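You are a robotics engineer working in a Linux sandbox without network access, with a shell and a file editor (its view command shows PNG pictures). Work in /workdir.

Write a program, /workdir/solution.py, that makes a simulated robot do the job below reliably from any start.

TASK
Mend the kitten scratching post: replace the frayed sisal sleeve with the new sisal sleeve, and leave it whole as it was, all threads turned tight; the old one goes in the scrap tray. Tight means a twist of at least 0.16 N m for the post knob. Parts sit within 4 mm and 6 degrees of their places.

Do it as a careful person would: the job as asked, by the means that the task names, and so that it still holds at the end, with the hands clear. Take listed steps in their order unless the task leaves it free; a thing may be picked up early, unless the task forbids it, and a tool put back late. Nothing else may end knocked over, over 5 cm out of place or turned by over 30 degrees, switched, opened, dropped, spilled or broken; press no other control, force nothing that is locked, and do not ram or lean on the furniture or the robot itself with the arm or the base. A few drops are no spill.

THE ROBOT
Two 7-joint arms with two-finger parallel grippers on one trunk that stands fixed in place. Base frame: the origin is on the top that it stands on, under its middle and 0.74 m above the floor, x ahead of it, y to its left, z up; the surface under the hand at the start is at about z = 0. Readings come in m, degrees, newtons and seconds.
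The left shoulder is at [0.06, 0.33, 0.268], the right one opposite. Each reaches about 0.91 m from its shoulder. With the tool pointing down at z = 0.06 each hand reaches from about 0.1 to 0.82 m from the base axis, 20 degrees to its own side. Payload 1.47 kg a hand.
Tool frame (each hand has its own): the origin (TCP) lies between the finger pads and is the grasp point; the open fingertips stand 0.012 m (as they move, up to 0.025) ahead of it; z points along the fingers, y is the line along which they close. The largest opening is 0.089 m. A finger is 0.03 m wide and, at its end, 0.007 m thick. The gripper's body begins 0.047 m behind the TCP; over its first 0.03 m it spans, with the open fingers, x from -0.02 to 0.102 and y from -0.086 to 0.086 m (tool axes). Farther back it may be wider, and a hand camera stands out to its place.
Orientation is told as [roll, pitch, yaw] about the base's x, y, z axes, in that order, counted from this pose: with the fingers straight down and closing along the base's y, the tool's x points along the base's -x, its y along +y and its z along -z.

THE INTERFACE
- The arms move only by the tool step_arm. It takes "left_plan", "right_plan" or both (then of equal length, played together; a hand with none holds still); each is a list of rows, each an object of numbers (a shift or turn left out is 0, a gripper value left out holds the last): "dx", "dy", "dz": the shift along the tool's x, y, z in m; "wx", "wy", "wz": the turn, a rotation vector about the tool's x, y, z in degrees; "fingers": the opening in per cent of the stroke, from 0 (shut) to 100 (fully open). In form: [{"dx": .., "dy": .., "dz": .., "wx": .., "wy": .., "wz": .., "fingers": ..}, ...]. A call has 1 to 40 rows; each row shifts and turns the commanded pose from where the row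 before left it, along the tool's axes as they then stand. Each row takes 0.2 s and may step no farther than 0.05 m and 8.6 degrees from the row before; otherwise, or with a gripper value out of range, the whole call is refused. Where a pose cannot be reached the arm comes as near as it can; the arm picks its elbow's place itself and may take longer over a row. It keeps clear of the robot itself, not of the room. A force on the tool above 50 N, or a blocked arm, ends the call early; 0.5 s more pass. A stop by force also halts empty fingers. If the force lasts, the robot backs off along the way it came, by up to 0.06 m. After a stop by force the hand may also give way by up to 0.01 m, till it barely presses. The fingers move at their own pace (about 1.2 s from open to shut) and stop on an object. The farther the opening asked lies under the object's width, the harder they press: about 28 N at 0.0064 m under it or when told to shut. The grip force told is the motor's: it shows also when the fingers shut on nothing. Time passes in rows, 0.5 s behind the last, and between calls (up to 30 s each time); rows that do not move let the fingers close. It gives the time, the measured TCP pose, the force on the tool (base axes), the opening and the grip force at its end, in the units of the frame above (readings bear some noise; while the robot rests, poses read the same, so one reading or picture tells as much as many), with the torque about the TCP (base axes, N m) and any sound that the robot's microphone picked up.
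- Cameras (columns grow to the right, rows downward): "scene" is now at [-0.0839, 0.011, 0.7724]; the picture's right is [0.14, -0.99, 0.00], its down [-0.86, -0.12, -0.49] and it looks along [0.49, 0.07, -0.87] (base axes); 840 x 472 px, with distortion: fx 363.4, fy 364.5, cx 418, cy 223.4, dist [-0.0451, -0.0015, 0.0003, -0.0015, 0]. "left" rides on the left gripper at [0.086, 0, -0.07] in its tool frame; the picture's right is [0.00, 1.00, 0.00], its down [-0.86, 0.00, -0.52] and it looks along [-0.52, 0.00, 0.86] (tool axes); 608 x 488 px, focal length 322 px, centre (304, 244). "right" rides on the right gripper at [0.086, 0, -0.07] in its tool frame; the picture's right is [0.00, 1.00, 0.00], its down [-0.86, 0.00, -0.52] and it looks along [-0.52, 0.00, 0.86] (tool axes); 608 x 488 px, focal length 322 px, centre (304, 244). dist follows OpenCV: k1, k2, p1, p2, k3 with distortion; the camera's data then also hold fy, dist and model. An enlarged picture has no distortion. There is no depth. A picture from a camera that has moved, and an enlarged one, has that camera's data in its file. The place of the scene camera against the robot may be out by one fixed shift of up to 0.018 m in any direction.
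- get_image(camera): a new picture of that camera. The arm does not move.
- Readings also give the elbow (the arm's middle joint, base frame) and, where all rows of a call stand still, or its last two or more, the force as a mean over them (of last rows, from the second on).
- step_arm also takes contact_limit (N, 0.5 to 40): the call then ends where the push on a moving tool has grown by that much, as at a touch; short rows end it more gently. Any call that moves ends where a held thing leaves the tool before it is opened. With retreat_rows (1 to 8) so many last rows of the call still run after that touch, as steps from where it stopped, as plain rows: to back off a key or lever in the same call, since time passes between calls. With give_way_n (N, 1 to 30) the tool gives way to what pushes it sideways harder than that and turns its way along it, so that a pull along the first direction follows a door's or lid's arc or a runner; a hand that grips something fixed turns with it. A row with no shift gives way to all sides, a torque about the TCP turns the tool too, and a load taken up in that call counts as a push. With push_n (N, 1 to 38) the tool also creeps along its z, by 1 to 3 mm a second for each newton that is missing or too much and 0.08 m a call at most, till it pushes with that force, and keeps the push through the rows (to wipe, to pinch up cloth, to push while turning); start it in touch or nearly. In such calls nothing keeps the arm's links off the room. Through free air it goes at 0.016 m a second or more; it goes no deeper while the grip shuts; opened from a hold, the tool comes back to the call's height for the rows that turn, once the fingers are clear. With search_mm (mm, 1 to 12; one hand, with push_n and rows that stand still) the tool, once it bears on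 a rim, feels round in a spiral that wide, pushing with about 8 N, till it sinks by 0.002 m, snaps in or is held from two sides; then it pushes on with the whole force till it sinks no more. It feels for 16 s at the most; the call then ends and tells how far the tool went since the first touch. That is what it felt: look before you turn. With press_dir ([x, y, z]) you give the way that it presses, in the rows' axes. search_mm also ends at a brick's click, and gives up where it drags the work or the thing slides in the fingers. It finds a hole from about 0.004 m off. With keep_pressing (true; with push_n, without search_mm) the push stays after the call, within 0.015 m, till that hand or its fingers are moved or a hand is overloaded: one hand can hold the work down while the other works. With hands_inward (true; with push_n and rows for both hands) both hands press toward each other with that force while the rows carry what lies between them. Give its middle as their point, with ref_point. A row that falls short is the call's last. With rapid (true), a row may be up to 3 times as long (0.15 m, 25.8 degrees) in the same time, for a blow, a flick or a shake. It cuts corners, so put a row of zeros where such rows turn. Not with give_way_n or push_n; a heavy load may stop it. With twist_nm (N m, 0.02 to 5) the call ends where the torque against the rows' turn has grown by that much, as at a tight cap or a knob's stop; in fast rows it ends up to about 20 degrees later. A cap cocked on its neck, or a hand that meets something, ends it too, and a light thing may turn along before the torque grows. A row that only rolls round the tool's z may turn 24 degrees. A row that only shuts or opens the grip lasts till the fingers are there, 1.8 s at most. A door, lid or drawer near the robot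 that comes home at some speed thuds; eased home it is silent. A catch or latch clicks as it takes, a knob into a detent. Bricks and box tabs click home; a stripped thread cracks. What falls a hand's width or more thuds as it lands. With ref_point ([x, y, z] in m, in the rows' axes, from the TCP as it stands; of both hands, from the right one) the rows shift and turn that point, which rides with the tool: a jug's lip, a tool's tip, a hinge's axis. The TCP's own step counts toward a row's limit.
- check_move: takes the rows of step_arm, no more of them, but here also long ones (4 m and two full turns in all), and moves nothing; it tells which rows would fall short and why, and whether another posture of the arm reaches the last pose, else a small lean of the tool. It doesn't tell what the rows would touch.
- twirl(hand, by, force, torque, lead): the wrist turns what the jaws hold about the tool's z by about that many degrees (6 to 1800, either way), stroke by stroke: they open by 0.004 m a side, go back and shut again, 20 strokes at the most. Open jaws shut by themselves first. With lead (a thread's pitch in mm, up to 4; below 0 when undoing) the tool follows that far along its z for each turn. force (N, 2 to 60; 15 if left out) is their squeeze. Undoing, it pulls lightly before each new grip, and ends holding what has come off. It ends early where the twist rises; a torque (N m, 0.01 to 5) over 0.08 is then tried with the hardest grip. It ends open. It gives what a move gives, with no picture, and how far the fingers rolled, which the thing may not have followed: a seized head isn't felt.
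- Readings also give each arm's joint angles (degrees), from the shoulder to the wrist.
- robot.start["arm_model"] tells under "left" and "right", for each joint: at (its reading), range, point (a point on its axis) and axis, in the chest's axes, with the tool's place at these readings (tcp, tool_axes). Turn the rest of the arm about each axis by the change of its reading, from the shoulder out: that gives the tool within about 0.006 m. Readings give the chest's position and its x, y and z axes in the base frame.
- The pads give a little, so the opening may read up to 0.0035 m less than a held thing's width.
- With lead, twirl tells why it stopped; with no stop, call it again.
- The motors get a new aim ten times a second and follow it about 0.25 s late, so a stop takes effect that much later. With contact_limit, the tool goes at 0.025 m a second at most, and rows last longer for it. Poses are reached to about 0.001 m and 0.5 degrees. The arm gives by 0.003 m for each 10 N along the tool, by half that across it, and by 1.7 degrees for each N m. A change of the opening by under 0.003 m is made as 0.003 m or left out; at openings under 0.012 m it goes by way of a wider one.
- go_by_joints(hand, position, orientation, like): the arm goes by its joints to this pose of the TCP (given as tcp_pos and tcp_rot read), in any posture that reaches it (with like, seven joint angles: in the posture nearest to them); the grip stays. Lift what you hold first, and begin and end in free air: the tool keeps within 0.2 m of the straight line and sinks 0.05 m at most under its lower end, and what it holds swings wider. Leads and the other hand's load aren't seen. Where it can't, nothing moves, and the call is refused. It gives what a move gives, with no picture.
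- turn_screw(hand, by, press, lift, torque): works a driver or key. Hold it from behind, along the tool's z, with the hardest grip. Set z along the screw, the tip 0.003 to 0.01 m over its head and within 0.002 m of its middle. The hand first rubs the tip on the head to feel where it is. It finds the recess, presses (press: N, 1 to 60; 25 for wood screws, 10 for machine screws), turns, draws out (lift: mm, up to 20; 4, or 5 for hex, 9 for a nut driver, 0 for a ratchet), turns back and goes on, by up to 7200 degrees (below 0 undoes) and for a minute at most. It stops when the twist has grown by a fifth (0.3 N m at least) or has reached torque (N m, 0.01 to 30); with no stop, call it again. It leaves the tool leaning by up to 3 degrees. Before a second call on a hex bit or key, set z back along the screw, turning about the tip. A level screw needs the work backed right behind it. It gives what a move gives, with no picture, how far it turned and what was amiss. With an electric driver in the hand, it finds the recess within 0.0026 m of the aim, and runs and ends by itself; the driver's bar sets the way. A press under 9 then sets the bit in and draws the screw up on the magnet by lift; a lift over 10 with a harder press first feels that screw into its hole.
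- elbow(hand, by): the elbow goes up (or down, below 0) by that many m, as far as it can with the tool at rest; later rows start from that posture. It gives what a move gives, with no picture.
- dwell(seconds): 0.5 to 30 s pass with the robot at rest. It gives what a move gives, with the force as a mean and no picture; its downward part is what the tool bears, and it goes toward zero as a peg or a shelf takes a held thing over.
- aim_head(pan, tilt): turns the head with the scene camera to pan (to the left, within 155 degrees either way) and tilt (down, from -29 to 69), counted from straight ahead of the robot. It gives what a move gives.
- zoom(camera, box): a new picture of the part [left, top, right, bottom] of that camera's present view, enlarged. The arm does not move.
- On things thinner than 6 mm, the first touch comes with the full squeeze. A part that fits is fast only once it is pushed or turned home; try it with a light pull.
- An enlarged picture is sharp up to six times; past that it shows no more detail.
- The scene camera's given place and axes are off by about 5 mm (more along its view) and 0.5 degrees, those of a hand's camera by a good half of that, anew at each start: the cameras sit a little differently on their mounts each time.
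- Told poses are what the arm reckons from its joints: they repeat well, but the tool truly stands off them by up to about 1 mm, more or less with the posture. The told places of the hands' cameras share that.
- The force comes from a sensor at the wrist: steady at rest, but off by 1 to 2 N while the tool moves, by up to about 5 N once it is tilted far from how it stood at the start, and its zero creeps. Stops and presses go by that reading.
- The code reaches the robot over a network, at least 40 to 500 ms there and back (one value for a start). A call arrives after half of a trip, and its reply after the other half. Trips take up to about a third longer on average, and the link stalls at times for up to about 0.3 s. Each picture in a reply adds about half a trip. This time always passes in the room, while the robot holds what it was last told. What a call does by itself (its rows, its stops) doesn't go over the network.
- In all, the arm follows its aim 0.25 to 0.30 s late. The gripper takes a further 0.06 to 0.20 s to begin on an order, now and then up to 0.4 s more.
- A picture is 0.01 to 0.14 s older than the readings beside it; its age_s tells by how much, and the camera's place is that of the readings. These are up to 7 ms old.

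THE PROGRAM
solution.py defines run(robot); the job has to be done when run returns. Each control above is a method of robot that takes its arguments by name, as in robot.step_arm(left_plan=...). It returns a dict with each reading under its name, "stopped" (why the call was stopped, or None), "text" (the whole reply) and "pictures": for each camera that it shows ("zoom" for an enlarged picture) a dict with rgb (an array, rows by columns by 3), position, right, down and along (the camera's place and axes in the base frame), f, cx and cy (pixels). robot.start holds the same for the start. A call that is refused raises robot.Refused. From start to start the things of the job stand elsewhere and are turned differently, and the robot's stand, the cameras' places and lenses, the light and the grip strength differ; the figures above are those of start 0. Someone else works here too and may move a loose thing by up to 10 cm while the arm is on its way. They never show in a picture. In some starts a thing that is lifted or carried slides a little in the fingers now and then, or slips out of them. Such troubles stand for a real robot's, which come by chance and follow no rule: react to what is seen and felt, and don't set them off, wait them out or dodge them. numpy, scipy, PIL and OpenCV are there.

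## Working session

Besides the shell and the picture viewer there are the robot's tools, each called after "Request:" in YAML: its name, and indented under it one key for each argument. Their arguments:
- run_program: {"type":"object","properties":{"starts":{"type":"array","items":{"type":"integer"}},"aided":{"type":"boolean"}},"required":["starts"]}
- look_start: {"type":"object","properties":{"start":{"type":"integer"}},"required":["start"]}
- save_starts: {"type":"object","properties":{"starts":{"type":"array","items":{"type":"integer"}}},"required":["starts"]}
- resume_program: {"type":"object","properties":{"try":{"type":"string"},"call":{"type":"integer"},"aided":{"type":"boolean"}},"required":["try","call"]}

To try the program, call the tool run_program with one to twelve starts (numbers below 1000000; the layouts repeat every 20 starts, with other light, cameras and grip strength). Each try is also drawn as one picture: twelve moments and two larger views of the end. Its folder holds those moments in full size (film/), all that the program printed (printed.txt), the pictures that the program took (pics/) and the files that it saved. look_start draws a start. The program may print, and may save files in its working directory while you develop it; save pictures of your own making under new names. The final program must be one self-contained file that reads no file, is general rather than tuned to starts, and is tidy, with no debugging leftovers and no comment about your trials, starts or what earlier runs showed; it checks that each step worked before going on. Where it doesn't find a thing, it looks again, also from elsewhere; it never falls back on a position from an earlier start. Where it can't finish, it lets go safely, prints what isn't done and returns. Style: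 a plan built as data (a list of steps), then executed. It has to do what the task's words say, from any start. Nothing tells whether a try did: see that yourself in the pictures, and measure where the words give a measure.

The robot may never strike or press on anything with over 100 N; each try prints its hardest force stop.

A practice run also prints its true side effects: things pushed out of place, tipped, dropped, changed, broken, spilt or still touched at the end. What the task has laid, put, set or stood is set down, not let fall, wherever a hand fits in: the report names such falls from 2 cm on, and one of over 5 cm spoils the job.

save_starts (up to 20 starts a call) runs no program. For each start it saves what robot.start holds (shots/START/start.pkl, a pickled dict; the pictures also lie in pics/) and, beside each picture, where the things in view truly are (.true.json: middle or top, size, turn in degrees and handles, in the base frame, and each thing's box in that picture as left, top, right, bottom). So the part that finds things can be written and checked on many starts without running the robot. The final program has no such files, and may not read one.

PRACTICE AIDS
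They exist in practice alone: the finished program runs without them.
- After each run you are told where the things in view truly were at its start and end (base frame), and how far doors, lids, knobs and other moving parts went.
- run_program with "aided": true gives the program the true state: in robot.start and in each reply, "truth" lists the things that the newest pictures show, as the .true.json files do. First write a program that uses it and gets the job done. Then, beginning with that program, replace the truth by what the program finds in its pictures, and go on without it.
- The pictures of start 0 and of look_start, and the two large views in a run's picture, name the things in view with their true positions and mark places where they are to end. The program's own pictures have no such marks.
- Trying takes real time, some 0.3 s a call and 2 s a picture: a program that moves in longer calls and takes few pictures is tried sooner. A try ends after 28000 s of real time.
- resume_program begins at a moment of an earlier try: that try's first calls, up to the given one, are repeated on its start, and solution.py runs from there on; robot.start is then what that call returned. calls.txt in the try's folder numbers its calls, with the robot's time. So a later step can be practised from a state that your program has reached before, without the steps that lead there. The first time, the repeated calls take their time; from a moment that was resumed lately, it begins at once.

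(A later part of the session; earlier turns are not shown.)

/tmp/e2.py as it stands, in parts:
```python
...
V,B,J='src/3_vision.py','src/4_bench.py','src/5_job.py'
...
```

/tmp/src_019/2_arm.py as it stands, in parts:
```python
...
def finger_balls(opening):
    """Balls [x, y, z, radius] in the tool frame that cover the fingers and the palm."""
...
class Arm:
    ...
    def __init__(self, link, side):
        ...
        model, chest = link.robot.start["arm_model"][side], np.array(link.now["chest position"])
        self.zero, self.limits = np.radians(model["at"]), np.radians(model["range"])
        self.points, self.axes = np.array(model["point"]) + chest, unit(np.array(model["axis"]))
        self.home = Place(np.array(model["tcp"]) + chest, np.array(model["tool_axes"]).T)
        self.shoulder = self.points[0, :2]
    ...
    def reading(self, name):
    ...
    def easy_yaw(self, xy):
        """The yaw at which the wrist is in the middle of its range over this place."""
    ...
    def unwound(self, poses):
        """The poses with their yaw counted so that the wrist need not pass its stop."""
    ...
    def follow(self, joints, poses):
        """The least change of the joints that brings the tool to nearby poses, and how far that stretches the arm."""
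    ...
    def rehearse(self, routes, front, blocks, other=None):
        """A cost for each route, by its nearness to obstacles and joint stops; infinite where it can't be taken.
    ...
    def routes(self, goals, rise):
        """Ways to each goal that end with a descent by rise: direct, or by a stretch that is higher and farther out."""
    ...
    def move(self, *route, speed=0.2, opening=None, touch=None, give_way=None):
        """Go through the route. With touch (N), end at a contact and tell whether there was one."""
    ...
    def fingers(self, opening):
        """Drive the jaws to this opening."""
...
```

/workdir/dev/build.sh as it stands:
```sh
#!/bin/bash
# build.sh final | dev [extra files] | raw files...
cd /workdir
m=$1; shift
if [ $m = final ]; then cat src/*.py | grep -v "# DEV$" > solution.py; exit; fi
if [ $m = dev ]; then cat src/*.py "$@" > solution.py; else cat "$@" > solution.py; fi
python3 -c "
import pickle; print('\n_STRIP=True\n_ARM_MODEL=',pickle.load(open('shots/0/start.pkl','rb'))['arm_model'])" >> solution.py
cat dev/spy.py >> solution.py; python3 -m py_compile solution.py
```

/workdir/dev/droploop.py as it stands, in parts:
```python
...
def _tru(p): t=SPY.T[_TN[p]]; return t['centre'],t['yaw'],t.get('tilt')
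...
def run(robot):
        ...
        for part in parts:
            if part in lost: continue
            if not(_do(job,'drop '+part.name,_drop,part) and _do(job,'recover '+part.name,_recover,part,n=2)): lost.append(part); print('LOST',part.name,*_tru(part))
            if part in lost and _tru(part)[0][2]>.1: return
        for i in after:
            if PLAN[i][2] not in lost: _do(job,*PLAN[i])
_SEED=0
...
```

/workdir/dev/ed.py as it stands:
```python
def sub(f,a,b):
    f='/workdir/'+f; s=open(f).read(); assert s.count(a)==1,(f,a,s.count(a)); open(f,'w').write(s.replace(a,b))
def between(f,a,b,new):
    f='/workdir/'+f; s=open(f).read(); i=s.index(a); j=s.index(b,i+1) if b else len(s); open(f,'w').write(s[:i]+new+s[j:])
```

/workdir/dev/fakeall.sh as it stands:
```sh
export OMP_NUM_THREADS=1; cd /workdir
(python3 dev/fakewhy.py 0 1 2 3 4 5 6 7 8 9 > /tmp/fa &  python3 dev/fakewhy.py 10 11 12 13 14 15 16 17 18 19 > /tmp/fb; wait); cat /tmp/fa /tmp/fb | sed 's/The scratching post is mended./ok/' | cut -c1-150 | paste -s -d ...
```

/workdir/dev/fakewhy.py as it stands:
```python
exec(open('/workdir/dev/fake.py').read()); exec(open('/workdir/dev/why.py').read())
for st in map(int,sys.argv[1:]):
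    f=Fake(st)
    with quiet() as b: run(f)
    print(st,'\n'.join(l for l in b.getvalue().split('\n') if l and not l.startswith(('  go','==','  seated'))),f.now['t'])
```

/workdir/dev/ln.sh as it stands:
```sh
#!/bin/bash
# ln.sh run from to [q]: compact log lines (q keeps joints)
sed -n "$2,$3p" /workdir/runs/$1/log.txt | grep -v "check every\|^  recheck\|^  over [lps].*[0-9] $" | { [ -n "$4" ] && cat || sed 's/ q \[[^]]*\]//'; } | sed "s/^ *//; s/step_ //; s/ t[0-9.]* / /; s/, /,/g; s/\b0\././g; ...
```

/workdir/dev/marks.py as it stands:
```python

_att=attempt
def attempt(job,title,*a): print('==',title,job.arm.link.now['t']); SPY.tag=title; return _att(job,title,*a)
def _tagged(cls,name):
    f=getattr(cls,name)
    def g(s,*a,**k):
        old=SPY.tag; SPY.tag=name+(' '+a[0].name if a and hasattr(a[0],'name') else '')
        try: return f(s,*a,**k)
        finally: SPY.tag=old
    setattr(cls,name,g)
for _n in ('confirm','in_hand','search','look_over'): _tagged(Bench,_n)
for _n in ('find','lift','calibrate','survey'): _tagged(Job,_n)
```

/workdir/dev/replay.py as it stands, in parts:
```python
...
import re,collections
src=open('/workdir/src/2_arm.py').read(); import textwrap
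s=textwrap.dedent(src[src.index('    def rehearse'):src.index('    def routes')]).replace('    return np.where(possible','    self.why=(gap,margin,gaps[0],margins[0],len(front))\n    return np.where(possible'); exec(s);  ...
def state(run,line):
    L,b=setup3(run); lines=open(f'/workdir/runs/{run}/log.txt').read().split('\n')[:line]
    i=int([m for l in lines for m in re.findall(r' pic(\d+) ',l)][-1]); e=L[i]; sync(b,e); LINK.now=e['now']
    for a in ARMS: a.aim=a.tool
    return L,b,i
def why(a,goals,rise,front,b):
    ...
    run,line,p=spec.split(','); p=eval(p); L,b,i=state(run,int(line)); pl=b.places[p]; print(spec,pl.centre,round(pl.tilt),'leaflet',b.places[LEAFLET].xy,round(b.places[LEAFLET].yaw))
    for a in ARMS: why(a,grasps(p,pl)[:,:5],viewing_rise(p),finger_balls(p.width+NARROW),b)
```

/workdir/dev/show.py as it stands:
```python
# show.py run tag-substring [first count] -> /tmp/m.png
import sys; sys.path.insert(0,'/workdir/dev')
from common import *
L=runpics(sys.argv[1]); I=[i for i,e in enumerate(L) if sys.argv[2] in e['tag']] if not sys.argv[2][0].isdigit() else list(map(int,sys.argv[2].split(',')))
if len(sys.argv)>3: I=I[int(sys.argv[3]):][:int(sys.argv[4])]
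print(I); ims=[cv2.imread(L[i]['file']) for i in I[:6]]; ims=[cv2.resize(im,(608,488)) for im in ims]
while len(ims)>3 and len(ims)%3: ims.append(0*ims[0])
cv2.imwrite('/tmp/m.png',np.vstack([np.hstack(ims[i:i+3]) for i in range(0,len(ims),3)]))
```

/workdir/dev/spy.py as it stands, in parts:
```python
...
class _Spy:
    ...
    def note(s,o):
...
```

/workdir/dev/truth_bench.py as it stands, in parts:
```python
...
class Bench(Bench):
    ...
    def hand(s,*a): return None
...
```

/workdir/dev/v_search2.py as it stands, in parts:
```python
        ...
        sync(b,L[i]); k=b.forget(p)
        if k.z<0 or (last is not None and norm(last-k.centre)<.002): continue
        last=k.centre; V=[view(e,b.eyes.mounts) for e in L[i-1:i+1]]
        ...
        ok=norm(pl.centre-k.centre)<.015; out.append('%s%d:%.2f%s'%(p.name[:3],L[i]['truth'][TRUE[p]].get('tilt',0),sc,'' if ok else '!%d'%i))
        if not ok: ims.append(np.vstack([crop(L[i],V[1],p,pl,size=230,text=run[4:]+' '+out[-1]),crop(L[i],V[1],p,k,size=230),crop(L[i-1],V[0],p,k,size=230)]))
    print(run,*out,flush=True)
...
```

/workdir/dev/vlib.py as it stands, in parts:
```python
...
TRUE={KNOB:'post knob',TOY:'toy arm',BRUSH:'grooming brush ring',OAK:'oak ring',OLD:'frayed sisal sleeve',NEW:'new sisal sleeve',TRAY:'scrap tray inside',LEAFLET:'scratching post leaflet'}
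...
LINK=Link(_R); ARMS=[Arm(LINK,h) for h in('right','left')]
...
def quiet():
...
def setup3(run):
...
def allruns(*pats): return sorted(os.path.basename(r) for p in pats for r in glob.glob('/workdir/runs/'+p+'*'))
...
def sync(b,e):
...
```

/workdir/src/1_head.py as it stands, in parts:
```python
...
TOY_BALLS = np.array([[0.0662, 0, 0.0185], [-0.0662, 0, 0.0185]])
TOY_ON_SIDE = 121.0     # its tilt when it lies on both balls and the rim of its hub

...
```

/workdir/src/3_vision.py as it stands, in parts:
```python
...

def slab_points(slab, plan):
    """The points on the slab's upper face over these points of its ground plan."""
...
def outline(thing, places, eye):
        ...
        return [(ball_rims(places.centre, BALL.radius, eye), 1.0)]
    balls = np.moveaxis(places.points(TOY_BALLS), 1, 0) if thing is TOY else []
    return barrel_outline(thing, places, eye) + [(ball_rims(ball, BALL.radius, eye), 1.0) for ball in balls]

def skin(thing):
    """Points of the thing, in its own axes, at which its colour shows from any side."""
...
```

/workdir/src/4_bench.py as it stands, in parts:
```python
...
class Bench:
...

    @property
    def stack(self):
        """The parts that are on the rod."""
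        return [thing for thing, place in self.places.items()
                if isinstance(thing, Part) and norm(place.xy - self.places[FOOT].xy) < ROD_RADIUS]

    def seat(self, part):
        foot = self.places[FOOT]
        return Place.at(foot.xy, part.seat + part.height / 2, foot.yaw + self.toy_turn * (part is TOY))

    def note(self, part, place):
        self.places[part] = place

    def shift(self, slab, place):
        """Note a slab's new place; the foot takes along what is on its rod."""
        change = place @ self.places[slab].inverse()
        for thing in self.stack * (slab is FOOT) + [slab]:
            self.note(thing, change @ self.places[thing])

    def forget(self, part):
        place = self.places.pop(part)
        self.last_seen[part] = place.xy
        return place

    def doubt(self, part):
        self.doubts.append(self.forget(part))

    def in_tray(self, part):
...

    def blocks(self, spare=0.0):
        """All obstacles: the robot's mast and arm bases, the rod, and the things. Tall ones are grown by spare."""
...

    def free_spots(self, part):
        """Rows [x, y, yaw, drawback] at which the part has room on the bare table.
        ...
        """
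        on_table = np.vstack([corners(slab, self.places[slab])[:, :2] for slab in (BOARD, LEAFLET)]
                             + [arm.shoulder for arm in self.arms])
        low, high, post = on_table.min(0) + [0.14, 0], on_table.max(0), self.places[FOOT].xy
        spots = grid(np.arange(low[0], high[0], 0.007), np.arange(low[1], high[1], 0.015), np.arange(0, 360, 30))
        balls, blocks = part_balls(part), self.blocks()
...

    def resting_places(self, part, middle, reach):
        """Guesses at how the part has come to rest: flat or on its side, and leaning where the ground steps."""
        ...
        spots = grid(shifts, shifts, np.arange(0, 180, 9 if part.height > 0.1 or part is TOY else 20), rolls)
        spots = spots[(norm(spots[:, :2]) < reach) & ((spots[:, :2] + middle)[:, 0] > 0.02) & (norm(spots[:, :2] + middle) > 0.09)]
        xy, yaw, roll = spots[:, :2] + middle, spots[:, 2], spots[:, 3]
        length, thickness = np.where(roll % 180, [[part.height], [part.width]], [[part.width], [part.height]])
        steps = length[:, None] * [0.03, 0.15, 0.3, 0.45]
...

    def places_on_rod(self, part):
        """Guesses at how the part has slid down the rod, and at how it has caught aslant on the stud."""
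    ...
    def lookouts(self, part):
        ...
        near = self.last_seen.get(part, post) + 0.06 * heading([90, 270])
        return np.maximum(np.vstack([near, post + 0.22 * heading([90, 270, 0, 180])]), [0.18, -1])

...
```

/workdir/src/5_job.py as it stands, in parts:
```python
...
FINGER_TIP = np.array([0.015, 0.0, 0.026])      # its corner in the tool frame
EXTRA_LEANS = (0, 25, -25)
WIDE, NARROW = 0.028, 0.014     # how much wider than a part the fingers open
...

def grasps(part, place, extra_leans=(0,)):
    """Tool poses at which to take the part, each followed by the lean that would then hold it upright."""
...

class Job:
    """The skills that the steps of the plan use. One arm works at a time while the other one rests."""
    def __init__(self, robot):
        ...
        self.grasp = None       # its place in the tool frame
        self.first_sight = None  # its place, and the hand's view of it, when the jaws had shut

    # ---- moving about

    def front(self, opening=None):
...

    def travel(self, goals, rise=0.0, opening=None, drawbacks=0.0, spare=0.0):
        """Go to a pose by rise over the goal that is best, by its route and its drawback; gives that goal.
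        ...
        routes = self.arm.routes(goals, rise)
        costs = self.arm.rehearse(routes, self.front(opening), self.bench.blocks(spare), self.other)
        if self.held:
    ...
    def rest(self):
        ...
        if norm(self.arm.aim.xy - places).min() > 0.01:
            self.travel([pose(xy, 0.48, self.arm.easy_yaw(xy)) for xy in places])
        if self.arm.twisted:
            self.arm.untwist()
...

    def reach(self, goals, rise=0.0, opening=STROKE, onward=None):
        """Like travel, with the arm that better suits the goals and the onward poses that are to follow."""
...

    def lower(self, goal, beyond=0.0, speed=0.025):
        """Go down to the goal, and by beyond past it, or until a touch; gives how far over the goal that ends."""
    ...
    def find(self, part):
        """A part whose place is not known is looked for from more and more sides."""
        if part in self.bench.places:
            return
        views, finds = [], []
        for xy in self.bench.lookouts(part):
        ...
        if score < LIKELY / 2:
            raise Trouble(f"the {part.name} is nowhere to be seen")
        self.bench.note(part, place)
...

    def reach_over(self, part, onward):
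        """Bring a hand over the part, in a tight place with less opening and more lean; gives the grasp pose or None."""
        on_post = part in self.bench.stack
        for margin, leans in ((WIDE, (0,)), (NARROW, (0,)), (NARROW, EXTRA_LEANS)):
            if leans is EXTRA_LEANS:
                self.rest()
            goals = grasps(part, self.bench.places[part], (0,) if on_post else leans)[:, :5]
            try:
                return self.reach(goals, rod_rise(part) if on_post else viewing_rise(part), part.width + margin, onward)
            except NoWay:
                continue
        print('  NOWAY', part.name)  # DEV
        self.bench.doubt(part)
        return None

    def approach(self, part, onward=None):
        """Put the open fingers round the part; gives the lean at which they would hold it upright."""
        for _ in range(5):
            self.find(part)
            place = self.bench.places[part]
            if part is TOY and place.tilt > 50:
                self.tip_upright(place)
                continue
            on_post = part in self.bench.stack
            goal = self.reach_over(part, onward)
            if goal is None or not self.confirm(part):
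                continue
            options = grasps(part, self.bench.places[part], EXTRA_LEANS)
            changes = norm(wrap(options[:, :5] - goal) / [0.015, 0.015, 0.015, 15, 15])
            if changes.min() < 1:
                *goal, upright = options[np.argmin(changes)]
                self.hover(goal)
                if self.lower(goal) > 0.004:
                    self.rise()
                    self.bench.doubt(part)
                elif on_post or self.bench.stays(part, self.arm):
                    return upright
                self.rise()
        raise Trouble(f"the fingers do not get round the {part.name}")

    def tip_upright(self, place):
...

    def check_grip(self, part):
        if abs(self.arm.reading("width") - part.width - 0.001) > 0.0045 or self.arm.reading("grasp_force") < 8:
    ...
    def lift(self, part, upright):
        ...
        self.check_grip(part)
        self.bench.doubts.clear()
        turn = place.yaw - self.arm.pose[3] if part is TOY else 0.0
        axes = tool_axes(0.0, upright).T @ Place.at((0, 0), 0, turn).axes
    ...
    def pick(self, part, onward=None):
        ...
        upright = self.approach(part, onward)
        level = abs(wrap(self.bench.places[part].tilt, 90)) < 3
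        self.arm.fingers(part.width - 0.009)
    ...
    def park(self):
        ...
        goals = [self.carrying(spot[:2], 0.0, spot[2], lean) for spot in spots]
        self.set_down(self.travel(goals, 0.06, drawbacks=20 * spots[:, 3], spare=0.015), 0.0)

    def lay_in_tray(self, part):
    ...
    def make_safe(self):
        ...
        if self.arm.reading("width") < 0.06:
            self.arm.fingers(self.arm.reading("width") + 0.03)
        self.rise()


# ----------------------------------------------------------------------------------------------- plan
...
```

```bash
cd /workdir && dev/ln.sh 020_start9 685 800 | grep -B6 -m1 "do not hold"; dev/ln.sh 020_start7 584 682 | grep -B7 -m1 "do not hold"; dev/ln.sh 020_start14 267 356 | grep -v "^#" | head -8; python3 dev/show.py 020_start9 "confirm oak" -1 1
```

```text
#437 pic138 l confirm oak ring
confirm oak ring .52 [.4672 .0096 .2431] 29 19.8
#438 l [.4592,.0044,.3665] [-.1,28.6,-147.7] F [.6,-.7,-.1] w .0829 .1 
#439 l [.4592,.0042,.2602] [-.2,28.6,-147.7] F [.5,-.6,.3] w .0829 .0 
#440 l [.4582,-.0001,.2664] [.7,28.8,-147.9] F [.2,-4.9,6.9] w .0445 .7 
T oak ring [.466,.01,.241] 31.0 28
recover oak ring: fingers do not hold oak ring
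#370 l [.3989,.2801,.035] [.1,17.0,-3.2] F [-.2,-.1,-.2] w .0688 .1 
#371 pic107 l recover oak ring
#372 l [.3989,.2802,.0352] [.1,17.0,-3.2] F [-.3,.0,-.1] w .058 27.7 
T oak ring [.392,.281,.018] 49.0 23
#373 pic108 l lift oak ring
#374 l [.3993,.2804,.1045] [.2,17.0,-3.2] F [-.4,-.3,-.4] w .0512 1.3 
T oak ring [.393,.281,.017] 34.0 20
recover oak ring: fingers do not hold oak ring
DROP toy arm [ .424 -.13 .33 ]
== recover toy arm 525.1
search toy arm .36 [ .5842 -.2499 .023 ] 121 50.5
LAY toy arm [.573,-.242,.017] -130.0 120
recover toy arm: neither arm has a clear way
== let go safely 533.4
== recover toy arm 546.6
search toy arm .15 [ .2142 -.175 .037 ] 121 105.2
[177]
```

```bash
cd /workdir && grep -h "^   #.* q \[" runs/019_*/log.txt | sed 's/.* q \[//; s/\].*//' | python3 -c "
import sys,numpy as np; q=np.array([eval(l) for l in sys.stdin]); print(q.min(0),q.max(0),np.percentile(q[:,5],[.5,2,5]))"; python3 - <<'E'
exec(open('/workdir/dev/ed.py').read())
B='src/4_bench.py'; J='src/5_job.py'
between(B,"    def blocks(self","    def free_spots",'''    @property
    def table(self):
        """The least and the greatest x and y of what stands on the table."""
        standing = np.vstack([corners(slab, self.places[slab])[:, :2] for slab in (BOARD, LEAFLET)]
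                             + [arm.shoulder for arm in self.arms])
        return standing.min(0), standing.max(0)

    def blocks(self, spare=0.0, squeeze=0.0):
        """All obstacles: the robot's mast and arm bases, the rod, the things, and any furniture beside the table.

        Tall ones are grown by spare and low ones shrunk by squeeze.
        """
        blocks = [block((0, 0), 0.12, radius=0.06), block((-0.1, 0), 0.9, (0.09, 0.005), radius=0.03)]
        blocks += [block(arm.shoulder, 0.33, radius=0.085) for arm in self.arms]
        if BOARD in self.places:
            (_, right), (_, left) = self.table
            blocks += [block((0, y), 0.2, (2.0, 0.5)) for y in (right - 0.76, left + 0.76)]
            blocks.append(block(self.places[FOOT].xy, STUD_TOP, radius=ROD_RADIUS))
        blocks = np.array(blocks + [each for thing, place in self.places.items() for each in blocks_of(thing, place)])
        blocks[:, -2] += spare * np.minimum(blocks[:, -1] / 0.1, 1) ** 2 - squeeze * (blocks[:, -1] < 0.1)
        return blocks

''')
between(B,"        on_table = np.vstack","        spots = grid(np.arange(low","""        (low, high), post = np.add(self.table, [[0.14, 0], [0, 0]]), self.places[FOOT].xy
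""")
sub(B,"        spots = spots[(norm(spots[:, :2]) < reach) & ((spots[:, :2] + middle)[:, 0] > 0.02) & (norm(spots[:, :2] + middle) > 0.09)]\n        xy, yaw, roll = spots[:, :2] + middle, spots[:, 2], spots[:, 3]\n",
"""        (low, high), xy = np.add(self.table, [[-0.04, -0.17], [0.12, 0.17]]), spots[:, :2] + middle
        spots = spots[(norm(xy - middle) < reach) & (norm(xy) > 0.09) & ((xy > low) & (xy < high)).all(1)]
        xy, yaw, roll = spots[:, :2] + middle, spots[:, 2], spots[:, 3]
""")
sub(B,"        return np.maximum(np.vstack([near, post + 0.22 * heading([90, 270, 0, 180])]), [0.18, -1])",
"        return np.clip(np.vstack([near, post + 0.22 * heading([90, 270, 0, 180])]), self.table[0] + [0.12, 0], self.table[1])")

sub(J,"EXTRA_LEANS = (0, 25, -25)","OTHER_LEANS = (0, -20, 20, -40, 40)")
between(J,"def grasps(","class Job",'''def lies_level(place):
    return abs(wrap(place.tilt, 90)) < 3


def grasps(part, place, other_leans=()):
    """Tool poses at which to take the part, each followed by the lean that would then hold it upright."""
    options = []
    either_end = part not in (KNOB, TOY)
    grip = part.grip if part.lean or lies_level(place) else min(part.grip, 0.014)
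    for axis in [axis for axis in (place.axis, -place.axis) if axis[2] > -0.4] if either_end else [place.axis]:
        if part is TOY:
            yaws = place.yaw + np.array([0, 180])
        elif norm(axis[:2]) < 0.1:
            yaws = place.yaw + np.arange(0, 360, 18 if other_leans else 45 if part is KNOB else 36)
        else:
            yaws = bearing(axis) + np.array([0, 180])
        for yaw in yaws:
            slope = wrap(np.degrees(np.arctan2(axis[:2] @ heading(yaw), axis[2])) - 30) + 30
            for lean in (np.clip(part.lean - slope, LEAST_LEAN, most_lean(part)), *other_leans):
                tcp = place.centre + grip * (axis if part.lean else -tool_axes(yaw, lean)[:, 2])
                if lean and not part.lean:
                    tips_reach = FINGER_TIP @ abs(tool_axes(yaw, lean)[2])
                    tcp[2] = max(tcp[2], place.z - half_height(part, axis) + tips_reach)
                options.append([*tcp, yaw, lean, lean + slope])
    return np.array(options)


def unlikeness(poses, other):
    """How much the poses differ from another one; up to 1 is little."""
    return norm(wrap(poses[:, :5] - other) / [0.015, 0.015, 0.015, 15, 15])


''')
sub(J,'''when the jaws had shut

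    # ---- moving''','''when the jaws had shut
        self.tried = []         # grasp poses tried since a part was last lifted

    # ---- moving''')
sub(J,"drawbacks=0.0, spare=0.0):","drawbacks=0.0, **margins):")
sub(J,"self.bench.blocks(spare), self.other)","self.bench.blocks(**margins), self.other)")
sub(J,'''            self.travel([pose(xy, 0.48, self.arm.easy_yaw(xy)) for xy in places])
''','''            goals = [pose(xy, 0.48, self.arm.easy_yaw(xy)) for xy in places]
            try:
                self.travel(goals)
            except NoWay:
                self.rise(max(0.35 - self.arm.aim.z, 0.05))
                self.travel(goals)
''')
between(J,"    def reach(self","    def lower(",'''    def efforts(self, arm, goals, rise, opening, **margins):
        """For each goal, the cost of this arm's best route to it with an empty hand."""
        costs = arm.rehearse(arm.routes(goals, rise), finger_balls(opening), self.bench.blocks(**margins))
        return costs.reshape(len(goals), -1).min(1)

    def reach(self, goals, rise=0.0, opening=STROKE, onward=None, drawbacks=0.0, **margins):
        """Like travel, with the arm that better suits the goals and the onward poses that are to follow."""
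        if self.arm.twisted:
            self.rest()
        costs = {self.arm: 0.0, self.other: 0.5}
        for arm in costs:
            costs[arm] += (self.efforts(arm, goals, rise, opening, **margins) + drawbacks).min()
            if onward:
                costs[arm] += self.efforts(arm, onward, 0.2, opening).min(initial=50)
        for arm in sorted(costs, key=costs.get):
            if np.isfinite(costs[arm]):
                if arm is not self.arm:
                    self.change_arms()
                try:
                    return self.travel(goals, rise, opening, drawbacks, **margins)
                except NoWay:
                    continue
        raise NoWay("neither arm has a clear way")

''')
between(J,"    def reach_over(","    def check_grip",'''    def reach_over(self, part, onward):
        """Bring a hand over the part; gives the grasp pose, or None.

        In a tight place the fingers open less, the hand leans any way, and it may come closer to low things.
        """
        on_post = part in self.bench.stack
        rise = rod_rise(part) if on_post else viewing_rise(part)
        for margin, leans, squeeze in ((WIDE, (), 0.0), (NARROW, (), 0.0), (NARROW, OTHER_LEANS, 0.0),
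                                       (NARROW - 0.004, OTHER_LEANS, 0.01)):
            if leans:
                self.rest()
            goals = grasps(part, self.bench.places[part], () if on_post else leans)[:, :5]
            tries = sum((unlikeness(goals, tried) < 1.5 for tried in self.tried), np.zeros(len(goals)))
            if leans or tries.max() < 2:
                try:
                    return self.reach(goals, rise, part.width + margin, onward, 10 * tries, squeeze=squeeze)
                except NoWay:
                    continue
        print('  NOWAY', part.name)  # DEV
        self.bench.doubt(part)
        return None

    def approach(self, part, onward=None):
        """Put the open fingers round the part; gives the lean at which they would hold it upright."""
        for _ in range(6):
            self.find(part)
            if part is TOY and self.bench.places[part].tilt > 50:
                self.tip_upright()
                continue
            on_post = part in self.bench.stack
            goal = self.reach_over(part, onward)
            if goal is None:
                continue
            self.tried.append(goal)
            if not self.confirm(part):
                continue
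            options = grasps(part, self.bench.places[part], OTHER_LEANS)
            changes = unlikeness(options, goal)
            if changes.min() < 1:
                *goal, upright = options[np.argmin(changes)]
                self.hover(goal)
                if self.lower(goal) < 0.005 and (on_post or self.bench.stays(part, self.arm)):
                    return upright
                self.rise(0.05)
        raise Trouble(f"the fingers do not get round the {part.name}")

    def tip_upright(self):
        """Push the toy arm that lies on its side over, so that it stands on its underside."""
        place = self.bench.doubt(TOY)
        away = -unit(place.axis[:2])
        goal = self.reach([pose(place.xy - 0.042 * away, place.z + 0.034, place.yaw + turn) for turn in (0, 180)], 0.05, 0.013)
        if self.lower(goal) < 0.004:
            self.arm.move(pose(place.xy + 0.025 * away, *goal[2:]), speed=0.02, touch=TOUCH_N)
        self.rise(0.05)

''')
sub(B,'''        self.doubts.append(self.forget(part))
''','''        self.doubts.append(self.places[part])
        return self.forget(part)
''')
sub(J,'''        place = self.bench.places[part]
        self.bench.doubt(part)
        self.check_grip(part)
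''','''        place = self.bench.doubt(part)
        self.check_grip(part)
''')
sub(J,'''        self.rise()
        self.check_hold()

''','''        self.rise()
        self.check_hold()
        self.tried.clear()

''')
sub(J,"level = abs(wrap(self.bench.places[part].tilt, 90)) < 3","level = lies_level(self.bench.places[part])")
sub(J,'''            raise Trouble(f"the {part.name} is nowhere''','''            self.bench.doubts.clear()
            raise Trouble(f"the {part.name} is nowhere''')
sub(J,'''        self.set_down(self.travel(goals, 0.06, drawbacks=20 * spots[:, 3], spare=0.015), 0.0)
''','''        drawbacks = 20 * spots[:, 3]
        if lean != leans[0]:
            regrasps = [pose(spot[:2] + 0.012 * heading(spot[2]), 0.028, spot[2], LEAST_LEAN) for spot in spots]
            drawbacks += np.minimum(self.efforts(self.arm, regrasps, 0.075, STROKE, spare=0.015), 100)
        self.set_down(self.travel(goals, 0.06, drawbacks=drawbacks, spare=0.015), 0.0)
''')
sub(J,'''            self.arm.fingers(self.arm.reading("width") + 0.03)
        self.rise()
''','''            self.arm.fingers(self.arm.reading("width") + 0.03)
        self.rise()
        self.rest()
''')
sub('dev/replay.py',"    for a in ARMS: why(a,grasps(p,pl)[:,:5],viewing_rise(p),finger_balls(p.width+NARROW),b)","""    for a in ARMS: why(a,grasps(p,pl,OTHER_LEANS*('ALL' in os.environ))[:,:5],viewing_rise(p),finger_balls(p.width+NARROW),b)""")
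E
sed -n 21,26p dev/fake.py; grep -n "def \|^class" dev/truth_bench.py
```

```text
[-131 -102  -54   50  -71   20 -176] [148  92 150 166  54 149 175] [22.   24.38 27.  ]
    def twirl(s,hand,by,**k):
        if by<0: s.grab(hand)
        else: s.held=None; s.P[KNOB]=Place.at(s.post,.257); s.now[hand+'_tcp_pos']=np.r_[s.post,.272]
        return dict(s.now,stopped='come off, rose to the torque')
    def step_arm(s,contact_limit=None,give_way_n=None,**k):
        (h,rows),=k.items(); h=h[:-5]; a=s.A[h]
3:class Bench(Bench):
4:    def __init__(s,link,arms): super().__init__(link,arms); s.eyes=s; s.R=link.robot
5:    def hand(s,*a): return None
7:    def survey(s,v):
11:    def confirm(s,p,arm): s.places[p]=s.R.P[p]; return True
12:    def stays(s,p,arm): return True
13:    def in_hand(s,p,g,f,arm): return g
14:    def search(s,p,views,xy): return s.R.P[p],1
15:    def over_seat(s,p,arm): return 0
17:def attempt(job,title,*a): print('==',title); return _att(job,title,*a)
```

```bash
cd /workdir && python3 - <<'E'
exec(open('/workdir/dev/ed.py').read())
J='src/5_job.py'
sub(J,'''        raise Trouble(f"the fingers do not get round''','''        if part in self.bench.places:
            self.bench.doubt(part)
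        raise Trouble(f"the fingers do not get round''')
sub('src/2_arm.py','''np.radians(model["range"])
''','''np.radians(model["range"])
        self.limits[5, 0] = np.radians(4)   # a straight wrist can't follow a route
''')
sub('dev/fake.py',"return dict(s.now,stopped='come off, rose to the torque')","return dict(s.now,stopped='come off, rose to the torque',**{'fingers rolled':2100})")
E
cat > dev/v_reach.py <<'E'
exec(open('/workdir/dev/replay.py').read().split("if __name__")[0])
rest=None
for run in allruns(*sys.argv[1:]):
    out=[]; fresh=False
    for n,l in enumerate(open(f'/workdir/runs/{run}/log.txt'),1):
        if l.startswith('  DROP'): fresh=True
        if l.startswith('  LAY') and fresh:
            fresh=False; p=next(p for p in PARTS if p.name in l); L,b,i=state(run,n); pl=b.places[p]
            if pl.z>.09 or abs(wrap(L[i]['truth'][TRUE[p]].get('tilt',0),90))>15: continue
            LINK.now=L[0]['now']
            for a in ARMS: a.aim=a.tool
            j=Job.__new__(Job); j.bench=b
            for k,(m,le,sq) in enumerate(((WIDE,(),0),(NARROW,(),0),(NARROW,OTHER_LEANS,0),(NARROW-.004,OTHER_LEANS,.01))):
                if np.isfinite([j.efforts(a,grasps(p,pl,le)[:,:5],viewing_rise(p),p.width+m,squeeze=sq).min() for a in ARMS]).any(): break
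            else: k='NO'
            out.append('%s@%d:%s'%(p.name[:3],n,k))
    print(run,*[o for o in out if o[-1]!='0'],flush=True)
E
export OMP_NUM_THREADS=1; (python3 dev/v_reach.py 020_start{0,3,4,7} & python3 dev/v_reach.py 020_start{9,12,14,19}; wait)
```

```text
020_start0 bru@442:3
020_start12 toy@601:2 new@1206:2 oak@1790:1
020_start3 toy@654:3 new@1221:NO bru@1608:3
020_start14 pos@741:2 bru@1284:NO
020_start4 pos@219:2
020_start7 pos@1289:2
020_start19
020_start9 bru@604:2
```

```bash
cd /workdir; export OMP_NUM_THREADS=1; rm -f /tmp/m1.png /tmp/m2.png; sed -i 's/norm(last-k.centre)<.002/norm(last-k.centre)<.02/; s/        if not ok: ims/        if not ok or sc<.25: ims/' dev/v_search2.py; (timeout 570 python3 dev/v_search2.py /tmp/m1.png 020_start{0,3,4,19} > /tmp/a.txt & timeout 570 python3 dev/v_search2.py /tmp/m2.png 020_start{7,9,12,14} > /tmp/b.txt; wait); cat /tmp/a.txt /tmp/b.txt; python3 -c "
import cv2,numpy as np,glob; cv2.imwrite('/tmp/m.png',np.hstack([cv2.imread(f) for f in glob.glob('/tmp/m[12].png')]))"
```

```text
020_start0 pos0:0.53 toy120:0.17!51 bru90:0.29 oak44:0.32 oak0:0.46 fra0:0.46 new0:0.53 pos32:0.31 bru180:0.49 oak0:0.32!420
020_start19 pos90:0.13
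020_start3 pos0:0.38 toy93:0.14!126 bru0:0.44!172 oak28:0.42 fra0:0.43 fra0:0.33 new104:0.38 bru90:0.34 oak0:0.50 oak180:0.36
020_start4 pos180:0.50 pos0:0.38 toy0:0.60 bru90:0.34 oak39:0.62 fra0:0.42 pos0:0.47 pos90:0.32 oak0:0.56
020_start12 pos180:0.36 toy4:0.23!124 bru23:0.36 oak0:0.55 oak0:0.42 fra0:0.45 new90:0.47 toy22:0.43!260 bru0:0.45 bru180:0.49 oak180:0.28!357
020_start14 pos0:0.53 toy120:0.35!51 bru0:0.45 oak0:0.63 fra0:0.49 new0:0.43 pos180:0.44 bru90:0.37 oak180:0.66
020_start7 pos180:0.31 toy0:0.63 bru14:0.35 oak24:0.48 fra103:0.10!119 fra101:0.32 new0:0.36 new90:0.34 pos180:0.41 bru0:0.46 bru156:0.28
020_start9 pos0:0.55 pos90:0.18 toy0:0.60 bru90:0.37 bru180:0.37 oak28:0.46
```

View /tmp/m.png

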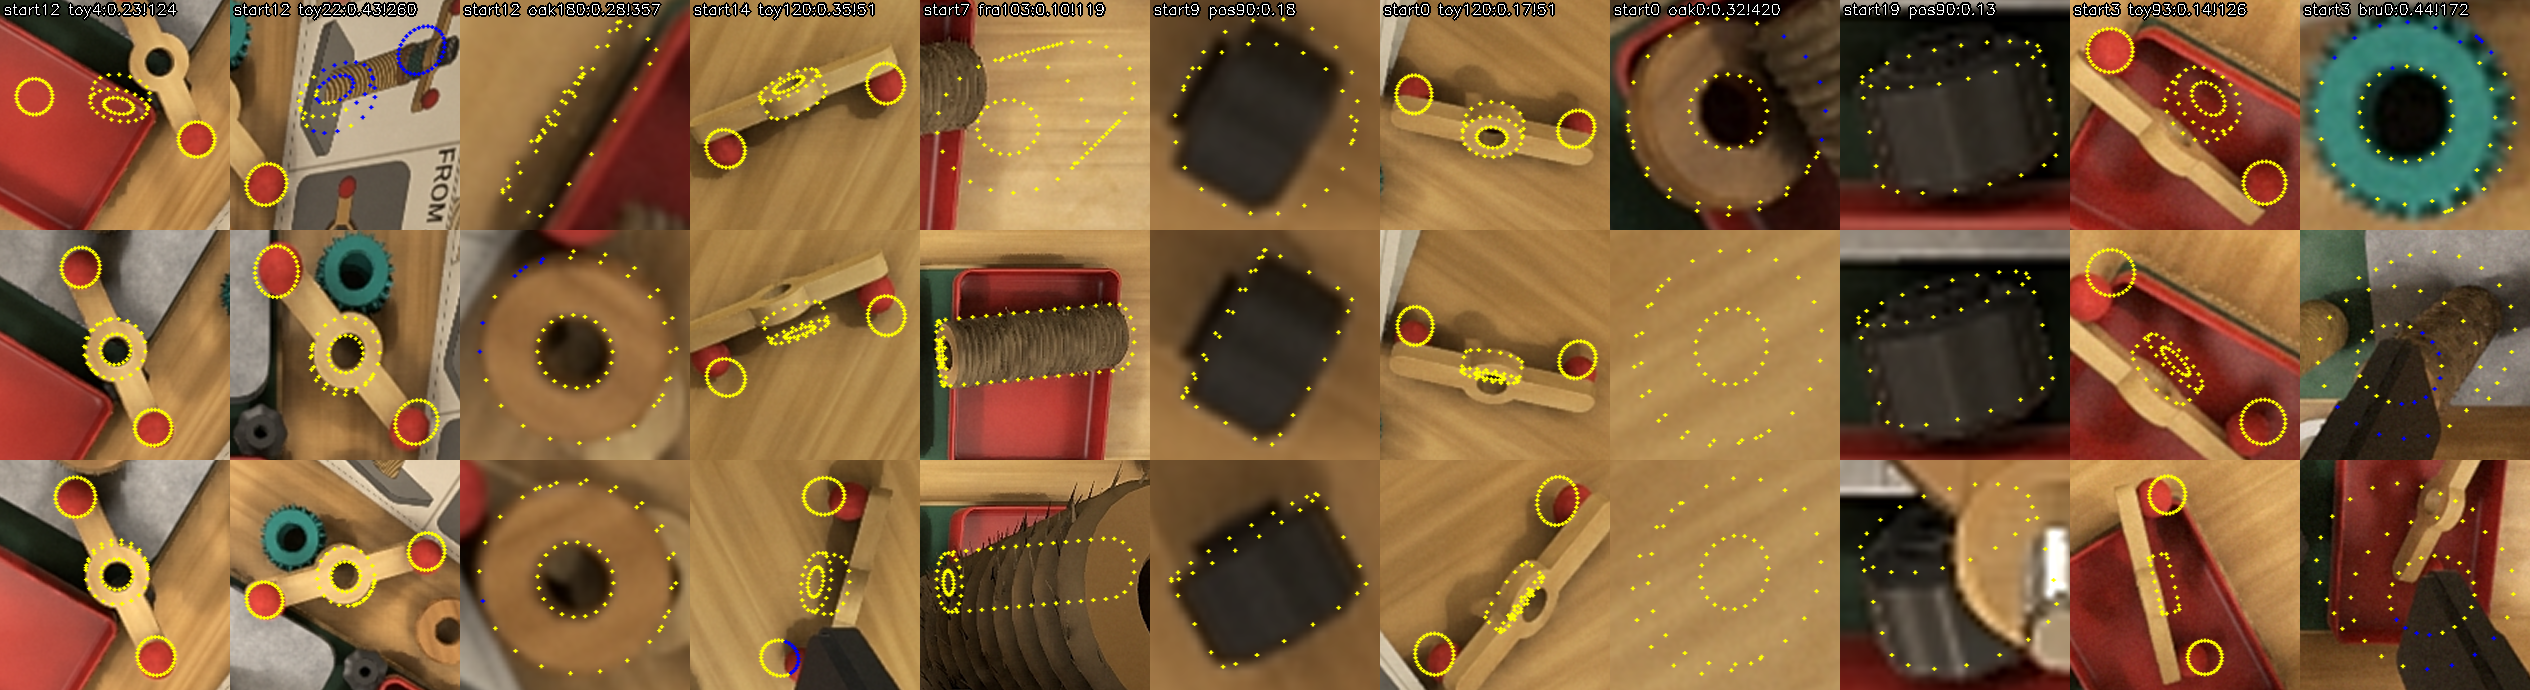

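```bash
cd /workdir && python3 - <<'E'
exec(open('/workdir/dev/ed.py').read())
B='src/4_bench.py'; V='src/3_vision.py'
between(B,"    def resting_places","    def places_on_rod",'''    def support(self, xy, way, length):
        """The heights and slopes at which straight things of these lengths and headings lie on the floor."""
        steps = length[:, None] * np.linspace(0.03, 0.47, 8 if length.max() > 0.1 else 4)
        ahead, behind = self.floor(xy[:, None] + np.multiply.outer([1, -1], steps[..., None] * heading(way)[:, None]))
        height, slope = np.full(len(xy), -1.0), np.zeros(len(xy))
        for i, j in np.ndindex(steps.shape[1], steps.shape[1]):
            pitch = (ahead[:, i] - behind[:, j]) / (steps[:, i] + steps[:, j])
            middle = behind[:, j] + pitch * steps[:, j]
            height, slope = np.where(middle > height, [middle, pitch], [height, slope])
        return height, slope

    def resting_places(self, part, middle, reach):
        """Guesses at how the part has come to rest: flat or on its side, and leaning where the ground steps."""
        (low, high), shifts = np.add(self.table, [[-0.04, -0.17], [0.12, 0.17]]), np.arange(-reach, reach, 0.008)
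        middle, long = np.clip(middle, low, high), part is TOY or part.height > 0.1
        rolls = (0, TOY_ON_SIDE, -TOY_ON_SIDE) if part is TOY else (0, 90)
        spots = grid(middle[0] + shifts, middle[1] + shifts, np.arange(0, 180, 9 if long else 20), rolls)
        xy = spots[:, :2]
        spots = spots[(norm(xy - middle) < reach) & (norm(xy) > 0.09) & ((xy > low) & (xy < high)).all(1)]
        xy, yaw, roll = spots[:, :2], spots[:, 2], spots[:, 3]
        length, thickness = np.where(roll, [[part.height], [part.width]], [[part.width], [part.height]])
        height, slope = self.support(xy, yaw + 90, np.maximum(length, TOY_LENGTH * (part is TOY)))
        ground = Place.at(xy, height + np.hypot(1, slope) * thickness / 2, yaw, np.degrees(np.arctan(slope)))
        places = ground @ Place.at((0, 0), 0, 90 * (part is TOY), roll)
        return places[(height < 0.06) & (abs(slope) < 1.5) & ((places.tilt > 1) | (yaw == 0) | (part is TOY))]

''')
sub('src/1_head.py',"TOY_ON_SIDE = 121.0","TOY_LENGTH, TOY_BAR_WIDTH = 0.16, 0.026\nTOY_ON_SIDE = 121.0")
sub(V,'''def slab_points(''','''def toy_outline(places, eye):
    """The lines of the toy arm's hub and balls, and the edges of the bar between them."""
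    lines = barrel_outline(TOY, places, eye)
    lines += [(ball_rims(ball, BALL.radius, eye), 1.0) for ball in np.moveaxis(places.points(TOY_BALLS), 1, 0)]
    sight = ((eye - places.centre)[:, None] @ places.axes)[:, 0, 1:]
    for y, z in grid([TOY_BAR_WIDTH / 2, -TOY_BAR_WIDTH / 2], [TOY.height / 2, -TOY.height / 2]):
        along = np.linspace(-0.052, 0.052, 15)
        shows = (sight * [y, z] > 0).any(1, keepdims=True) * (abs(along[1:] + along[:-1]) > 2 * TOY.radius)
        lines.append((places.points(grid(along, [y], [z])), 1.0 * shows))
    return lines


def slab_points(''')
between(V,"    balls = np.moveaxis(places.points(TOY_BALLS), 1, 0) if thing is TOY","def skin","""    return toy_outline(places, eye) if thing is TOY else barrel_outline(thing, places, eye)


""")
E
cat > /tmp/t.py <<'E'
exec(open('/workdir/dev/vlib.py').read())
if sys.argv[1]=='w':
    C=[]
    for run in allruns('019'):
        L,b=setup3(run)
        for e in L:
            if e['tag']=='confirm toy arm': sync(b,e); k=b.forget(TOY); C.append((b.matcher(TOY,[view(e,b.eyes.mounts)]),k))
    for TOY_BAR_WIDTH in (.022,.024,.025,.026,.028): print(TOY_BAR_WIDTH,np.round(np.percentile([refine(m,k,ON_LEVEL)[1] for m,k in C],[0,50]),2),end='; ')
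else:
    ims=[]
    for r,i in ((12,124),(12,260),(14,51),(0,51),(3,126)):
        L,b=setup3('020_start%d'%r); sync(b,L[i]); b.forget(TOY); V=[view(e,b.eyes.mounts) for e in L[i-1:i+1]]; t0=time.time()
        with quiet(): pl,sc=b.search(TOY,V,np.array(L[i]['now'][V[1].name+'_tcp_pos'][:2]))
        t=L[i]['truth']['toy arm']; print(r,'%.2f'%sc,np.round(1000*(pl.points(np.array([[0,0,.0125]]))[0]-t['centre'])),round(pl.tilt),t['tilt'],'%.0fs'%(time.time()-t0))
E
export OMP_NUM_THREADS=1; (python3 /tmp/t.py w > /tmp/a.txt & python3 /tmp/t.py s; wait); cat /tmp/a.txt
```

```text
12 0.56 [ 1. -1.  1.] 6 4 12s
12 0.29 [  1.   2. -14.] 4 22 12s
14 0.33 [ 3. -1. -0.] 121 120 13s
0 0.13 [-306.  112.   28.] 120 120 12s
3 0.26 [-2. -1.  5.] 120 93 11s
0.022 [0.27 0.54]; 0.024 [0.24 0.53]; 0.025 [0.27 0.52]; 0.026 [0.25 0.5 ]; 0.028 [0.24 0.48]; 
```

```bash
cd /workdir && export OMP_NUM_THREADS=1; sed -i 's/(.022,.024,.025,.026,.028)/(.019,.020,.021,.022,.023)/; s/\[0,50\]),2)/[10,50]),3)/' /tmp/t.py; sed -i 's/TOY_BAR_WIDTH = 0.16, 0.026/TOY_BAR_WIDTH = 0.16, 0.022/' src/1_head.py; (python3 /tmp/t.py w > /tmp/a.txt & python3 /tmp/t.py s; wait); cat /tmp/a.txt;  (python3 dev/v_survey.py 0 1 2 3 4 5 6 7 8 9 > /tmp/a.txt &  python3 dev/v_survey.py 10 11 12 13 14 15 16 17 18 19 > /tmp/b.txt; wait); cat /tmp/a.txt /tmp/b.txt | cut -d'|' -f3 | paste -s -d'|'
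```

```text
12 0.59 [ 1. -1.  0.] 5 4 12s
12 0.54 [ 1. -1. -0.] 18 22 11s
14 0.34 [ 3. -1. -0.] 121 120 12s
0 0.19 [ 0. -0. -0.] 121 120 11s
3 0.26 [-2. -1.  5.] 120 93 10s
0.019 [0.464 0.492]; 0.02 [0.478 0.516]; 0.021 [0.49  0.536]; 0.022 [0.485 0.537]; 0.023 [0.481 0.536]; .41 9 -0|.42 6 -0|.41 7 -0|.42 12 -0|.4 23 -1|.42 13 1|.39 10 -1|.38 15 1|.36 1 1|.31 19 -0|.41 19 0|.4 8 0|.42 23 -0|.44 21 0|.42 9 -1|.43 13 -0|.41 20 0|.38 13 0|.37 10 0|.41 1 0
```

```bash
cd /workdir && bash dev/fakeall.sh 2>&1 | sed 's/ *untwist|//g' | cut -c1-900; dev/build.sh dev dev/marks.py dev/droploop.py
```

```text
0 ok 307.6|1 ok 291.6|2ok 323.4|3ok 281.4|4ok 298.2|5 ok 298.2|6 ok 293.4|7ok 304.4|8 ok 316.2|9 ok 301.8|10 ok 307.6|11 ok 307.8|12 ok 305.6|13 ok 306.4|14   NOROUTE right [0.29, 0.02, 0.4, 126.0, 65.0] q [-37. -25.  49. 121.  75. 111.  63.] nfront 13|     [0.34, -0.16, 0.04, 378.0, -25.0] var 2 ball 2 -0.0019 joint 2 3|     [0.34, -0.17, 0.04, 369.0, -25.0] var 1 ball 9 -0.0025 joint 2 20|lay the frayed sleeve in the scrap tray: the right arm has no clear way|ok 324.8|15 ok 299.0|16ok 332.6|17 ok 308.2|18 ok 308.2|19 ok 296.4
```

```bash
cd /workdir && python3 - <<'E'
exec(open('/workdir/dev/ed.py').read())
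J='src/5_job.py'
between(J,"        costs = {self.arm: 0.0, self.other: 0.5}","        for arm in sorted(costs",'''        costs, extras = {self.arm: 0.0, self.other: 0.5}, {}
        for arm in costs:
            extras[arm] = drawbacks
            if onward:
                turns = abs(arm.unwound(goals)[:, 3:4] - arm.unwound(onward)[:, 3])
                extras[arm] = drawbacks + (self.efforts(arm, onward, 0.2, opening) + (turns / 110) ** 2).min(1, initial=50)
            costs[arm] += (self.efforts(arm, goals, rise, opening, **margins) + extras[arm]).min()
''')
sub(J,"return self.travel(goals, rise, opening, drawbacks, **margins)","return self.travel(goals, rise, opening, extras[arm], **margins)")
E
bash dev/fakeall.sh 2>&1 | sed 's/ *untwist|/u/g' | cut -c1-1200; dev/build.sh dev dev/marks.py dev/droploop.py
```

```text
0 ok 309.4|1 ok 293.0|2 ok 314.2|3uok 279.4|4 ok 304.0|5 ok 281.2|6 ok 307.4|7uok 306.6|8 ok 315.6|9 ok 299.8|10 ok 307.0|11 ok 308.0|12 ok 289.6|13 ok 285.6|14 ok 288.4|15 ok 282.0|16uok 320.4|17 ok 307.4|18 ok 285.4|19 ok 295.6
```

```bash
cd /workdir && python3 - <<'E'
exec(open('/workdir/dev/ed.py').read())
sub('dev/droploop.py',"            if part in lost and _tru(part)[0][2]>.1: return\n","""            if part in lost:
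                c,y,t=_tru(part); job.tried.clear(); job.bench.doubts.clear()
                if c[2]>.1: return
                if c[2]>0: job.bench.note(part,Place.at(c[:2],c[2]-.012*(part is TOY),y,t))
""")
sub('dev/droploop.py',"_recover,part,n=2","_recover,part,n=3")
sub('dev/droploop.py',"_SEED=0","_SEED=1")
sub('dev/spy.py',"[-700:]","[-260:]")
E
dev/build.sh dev dev/marks.py dev/droploop.py
```

```text
(no output)
```

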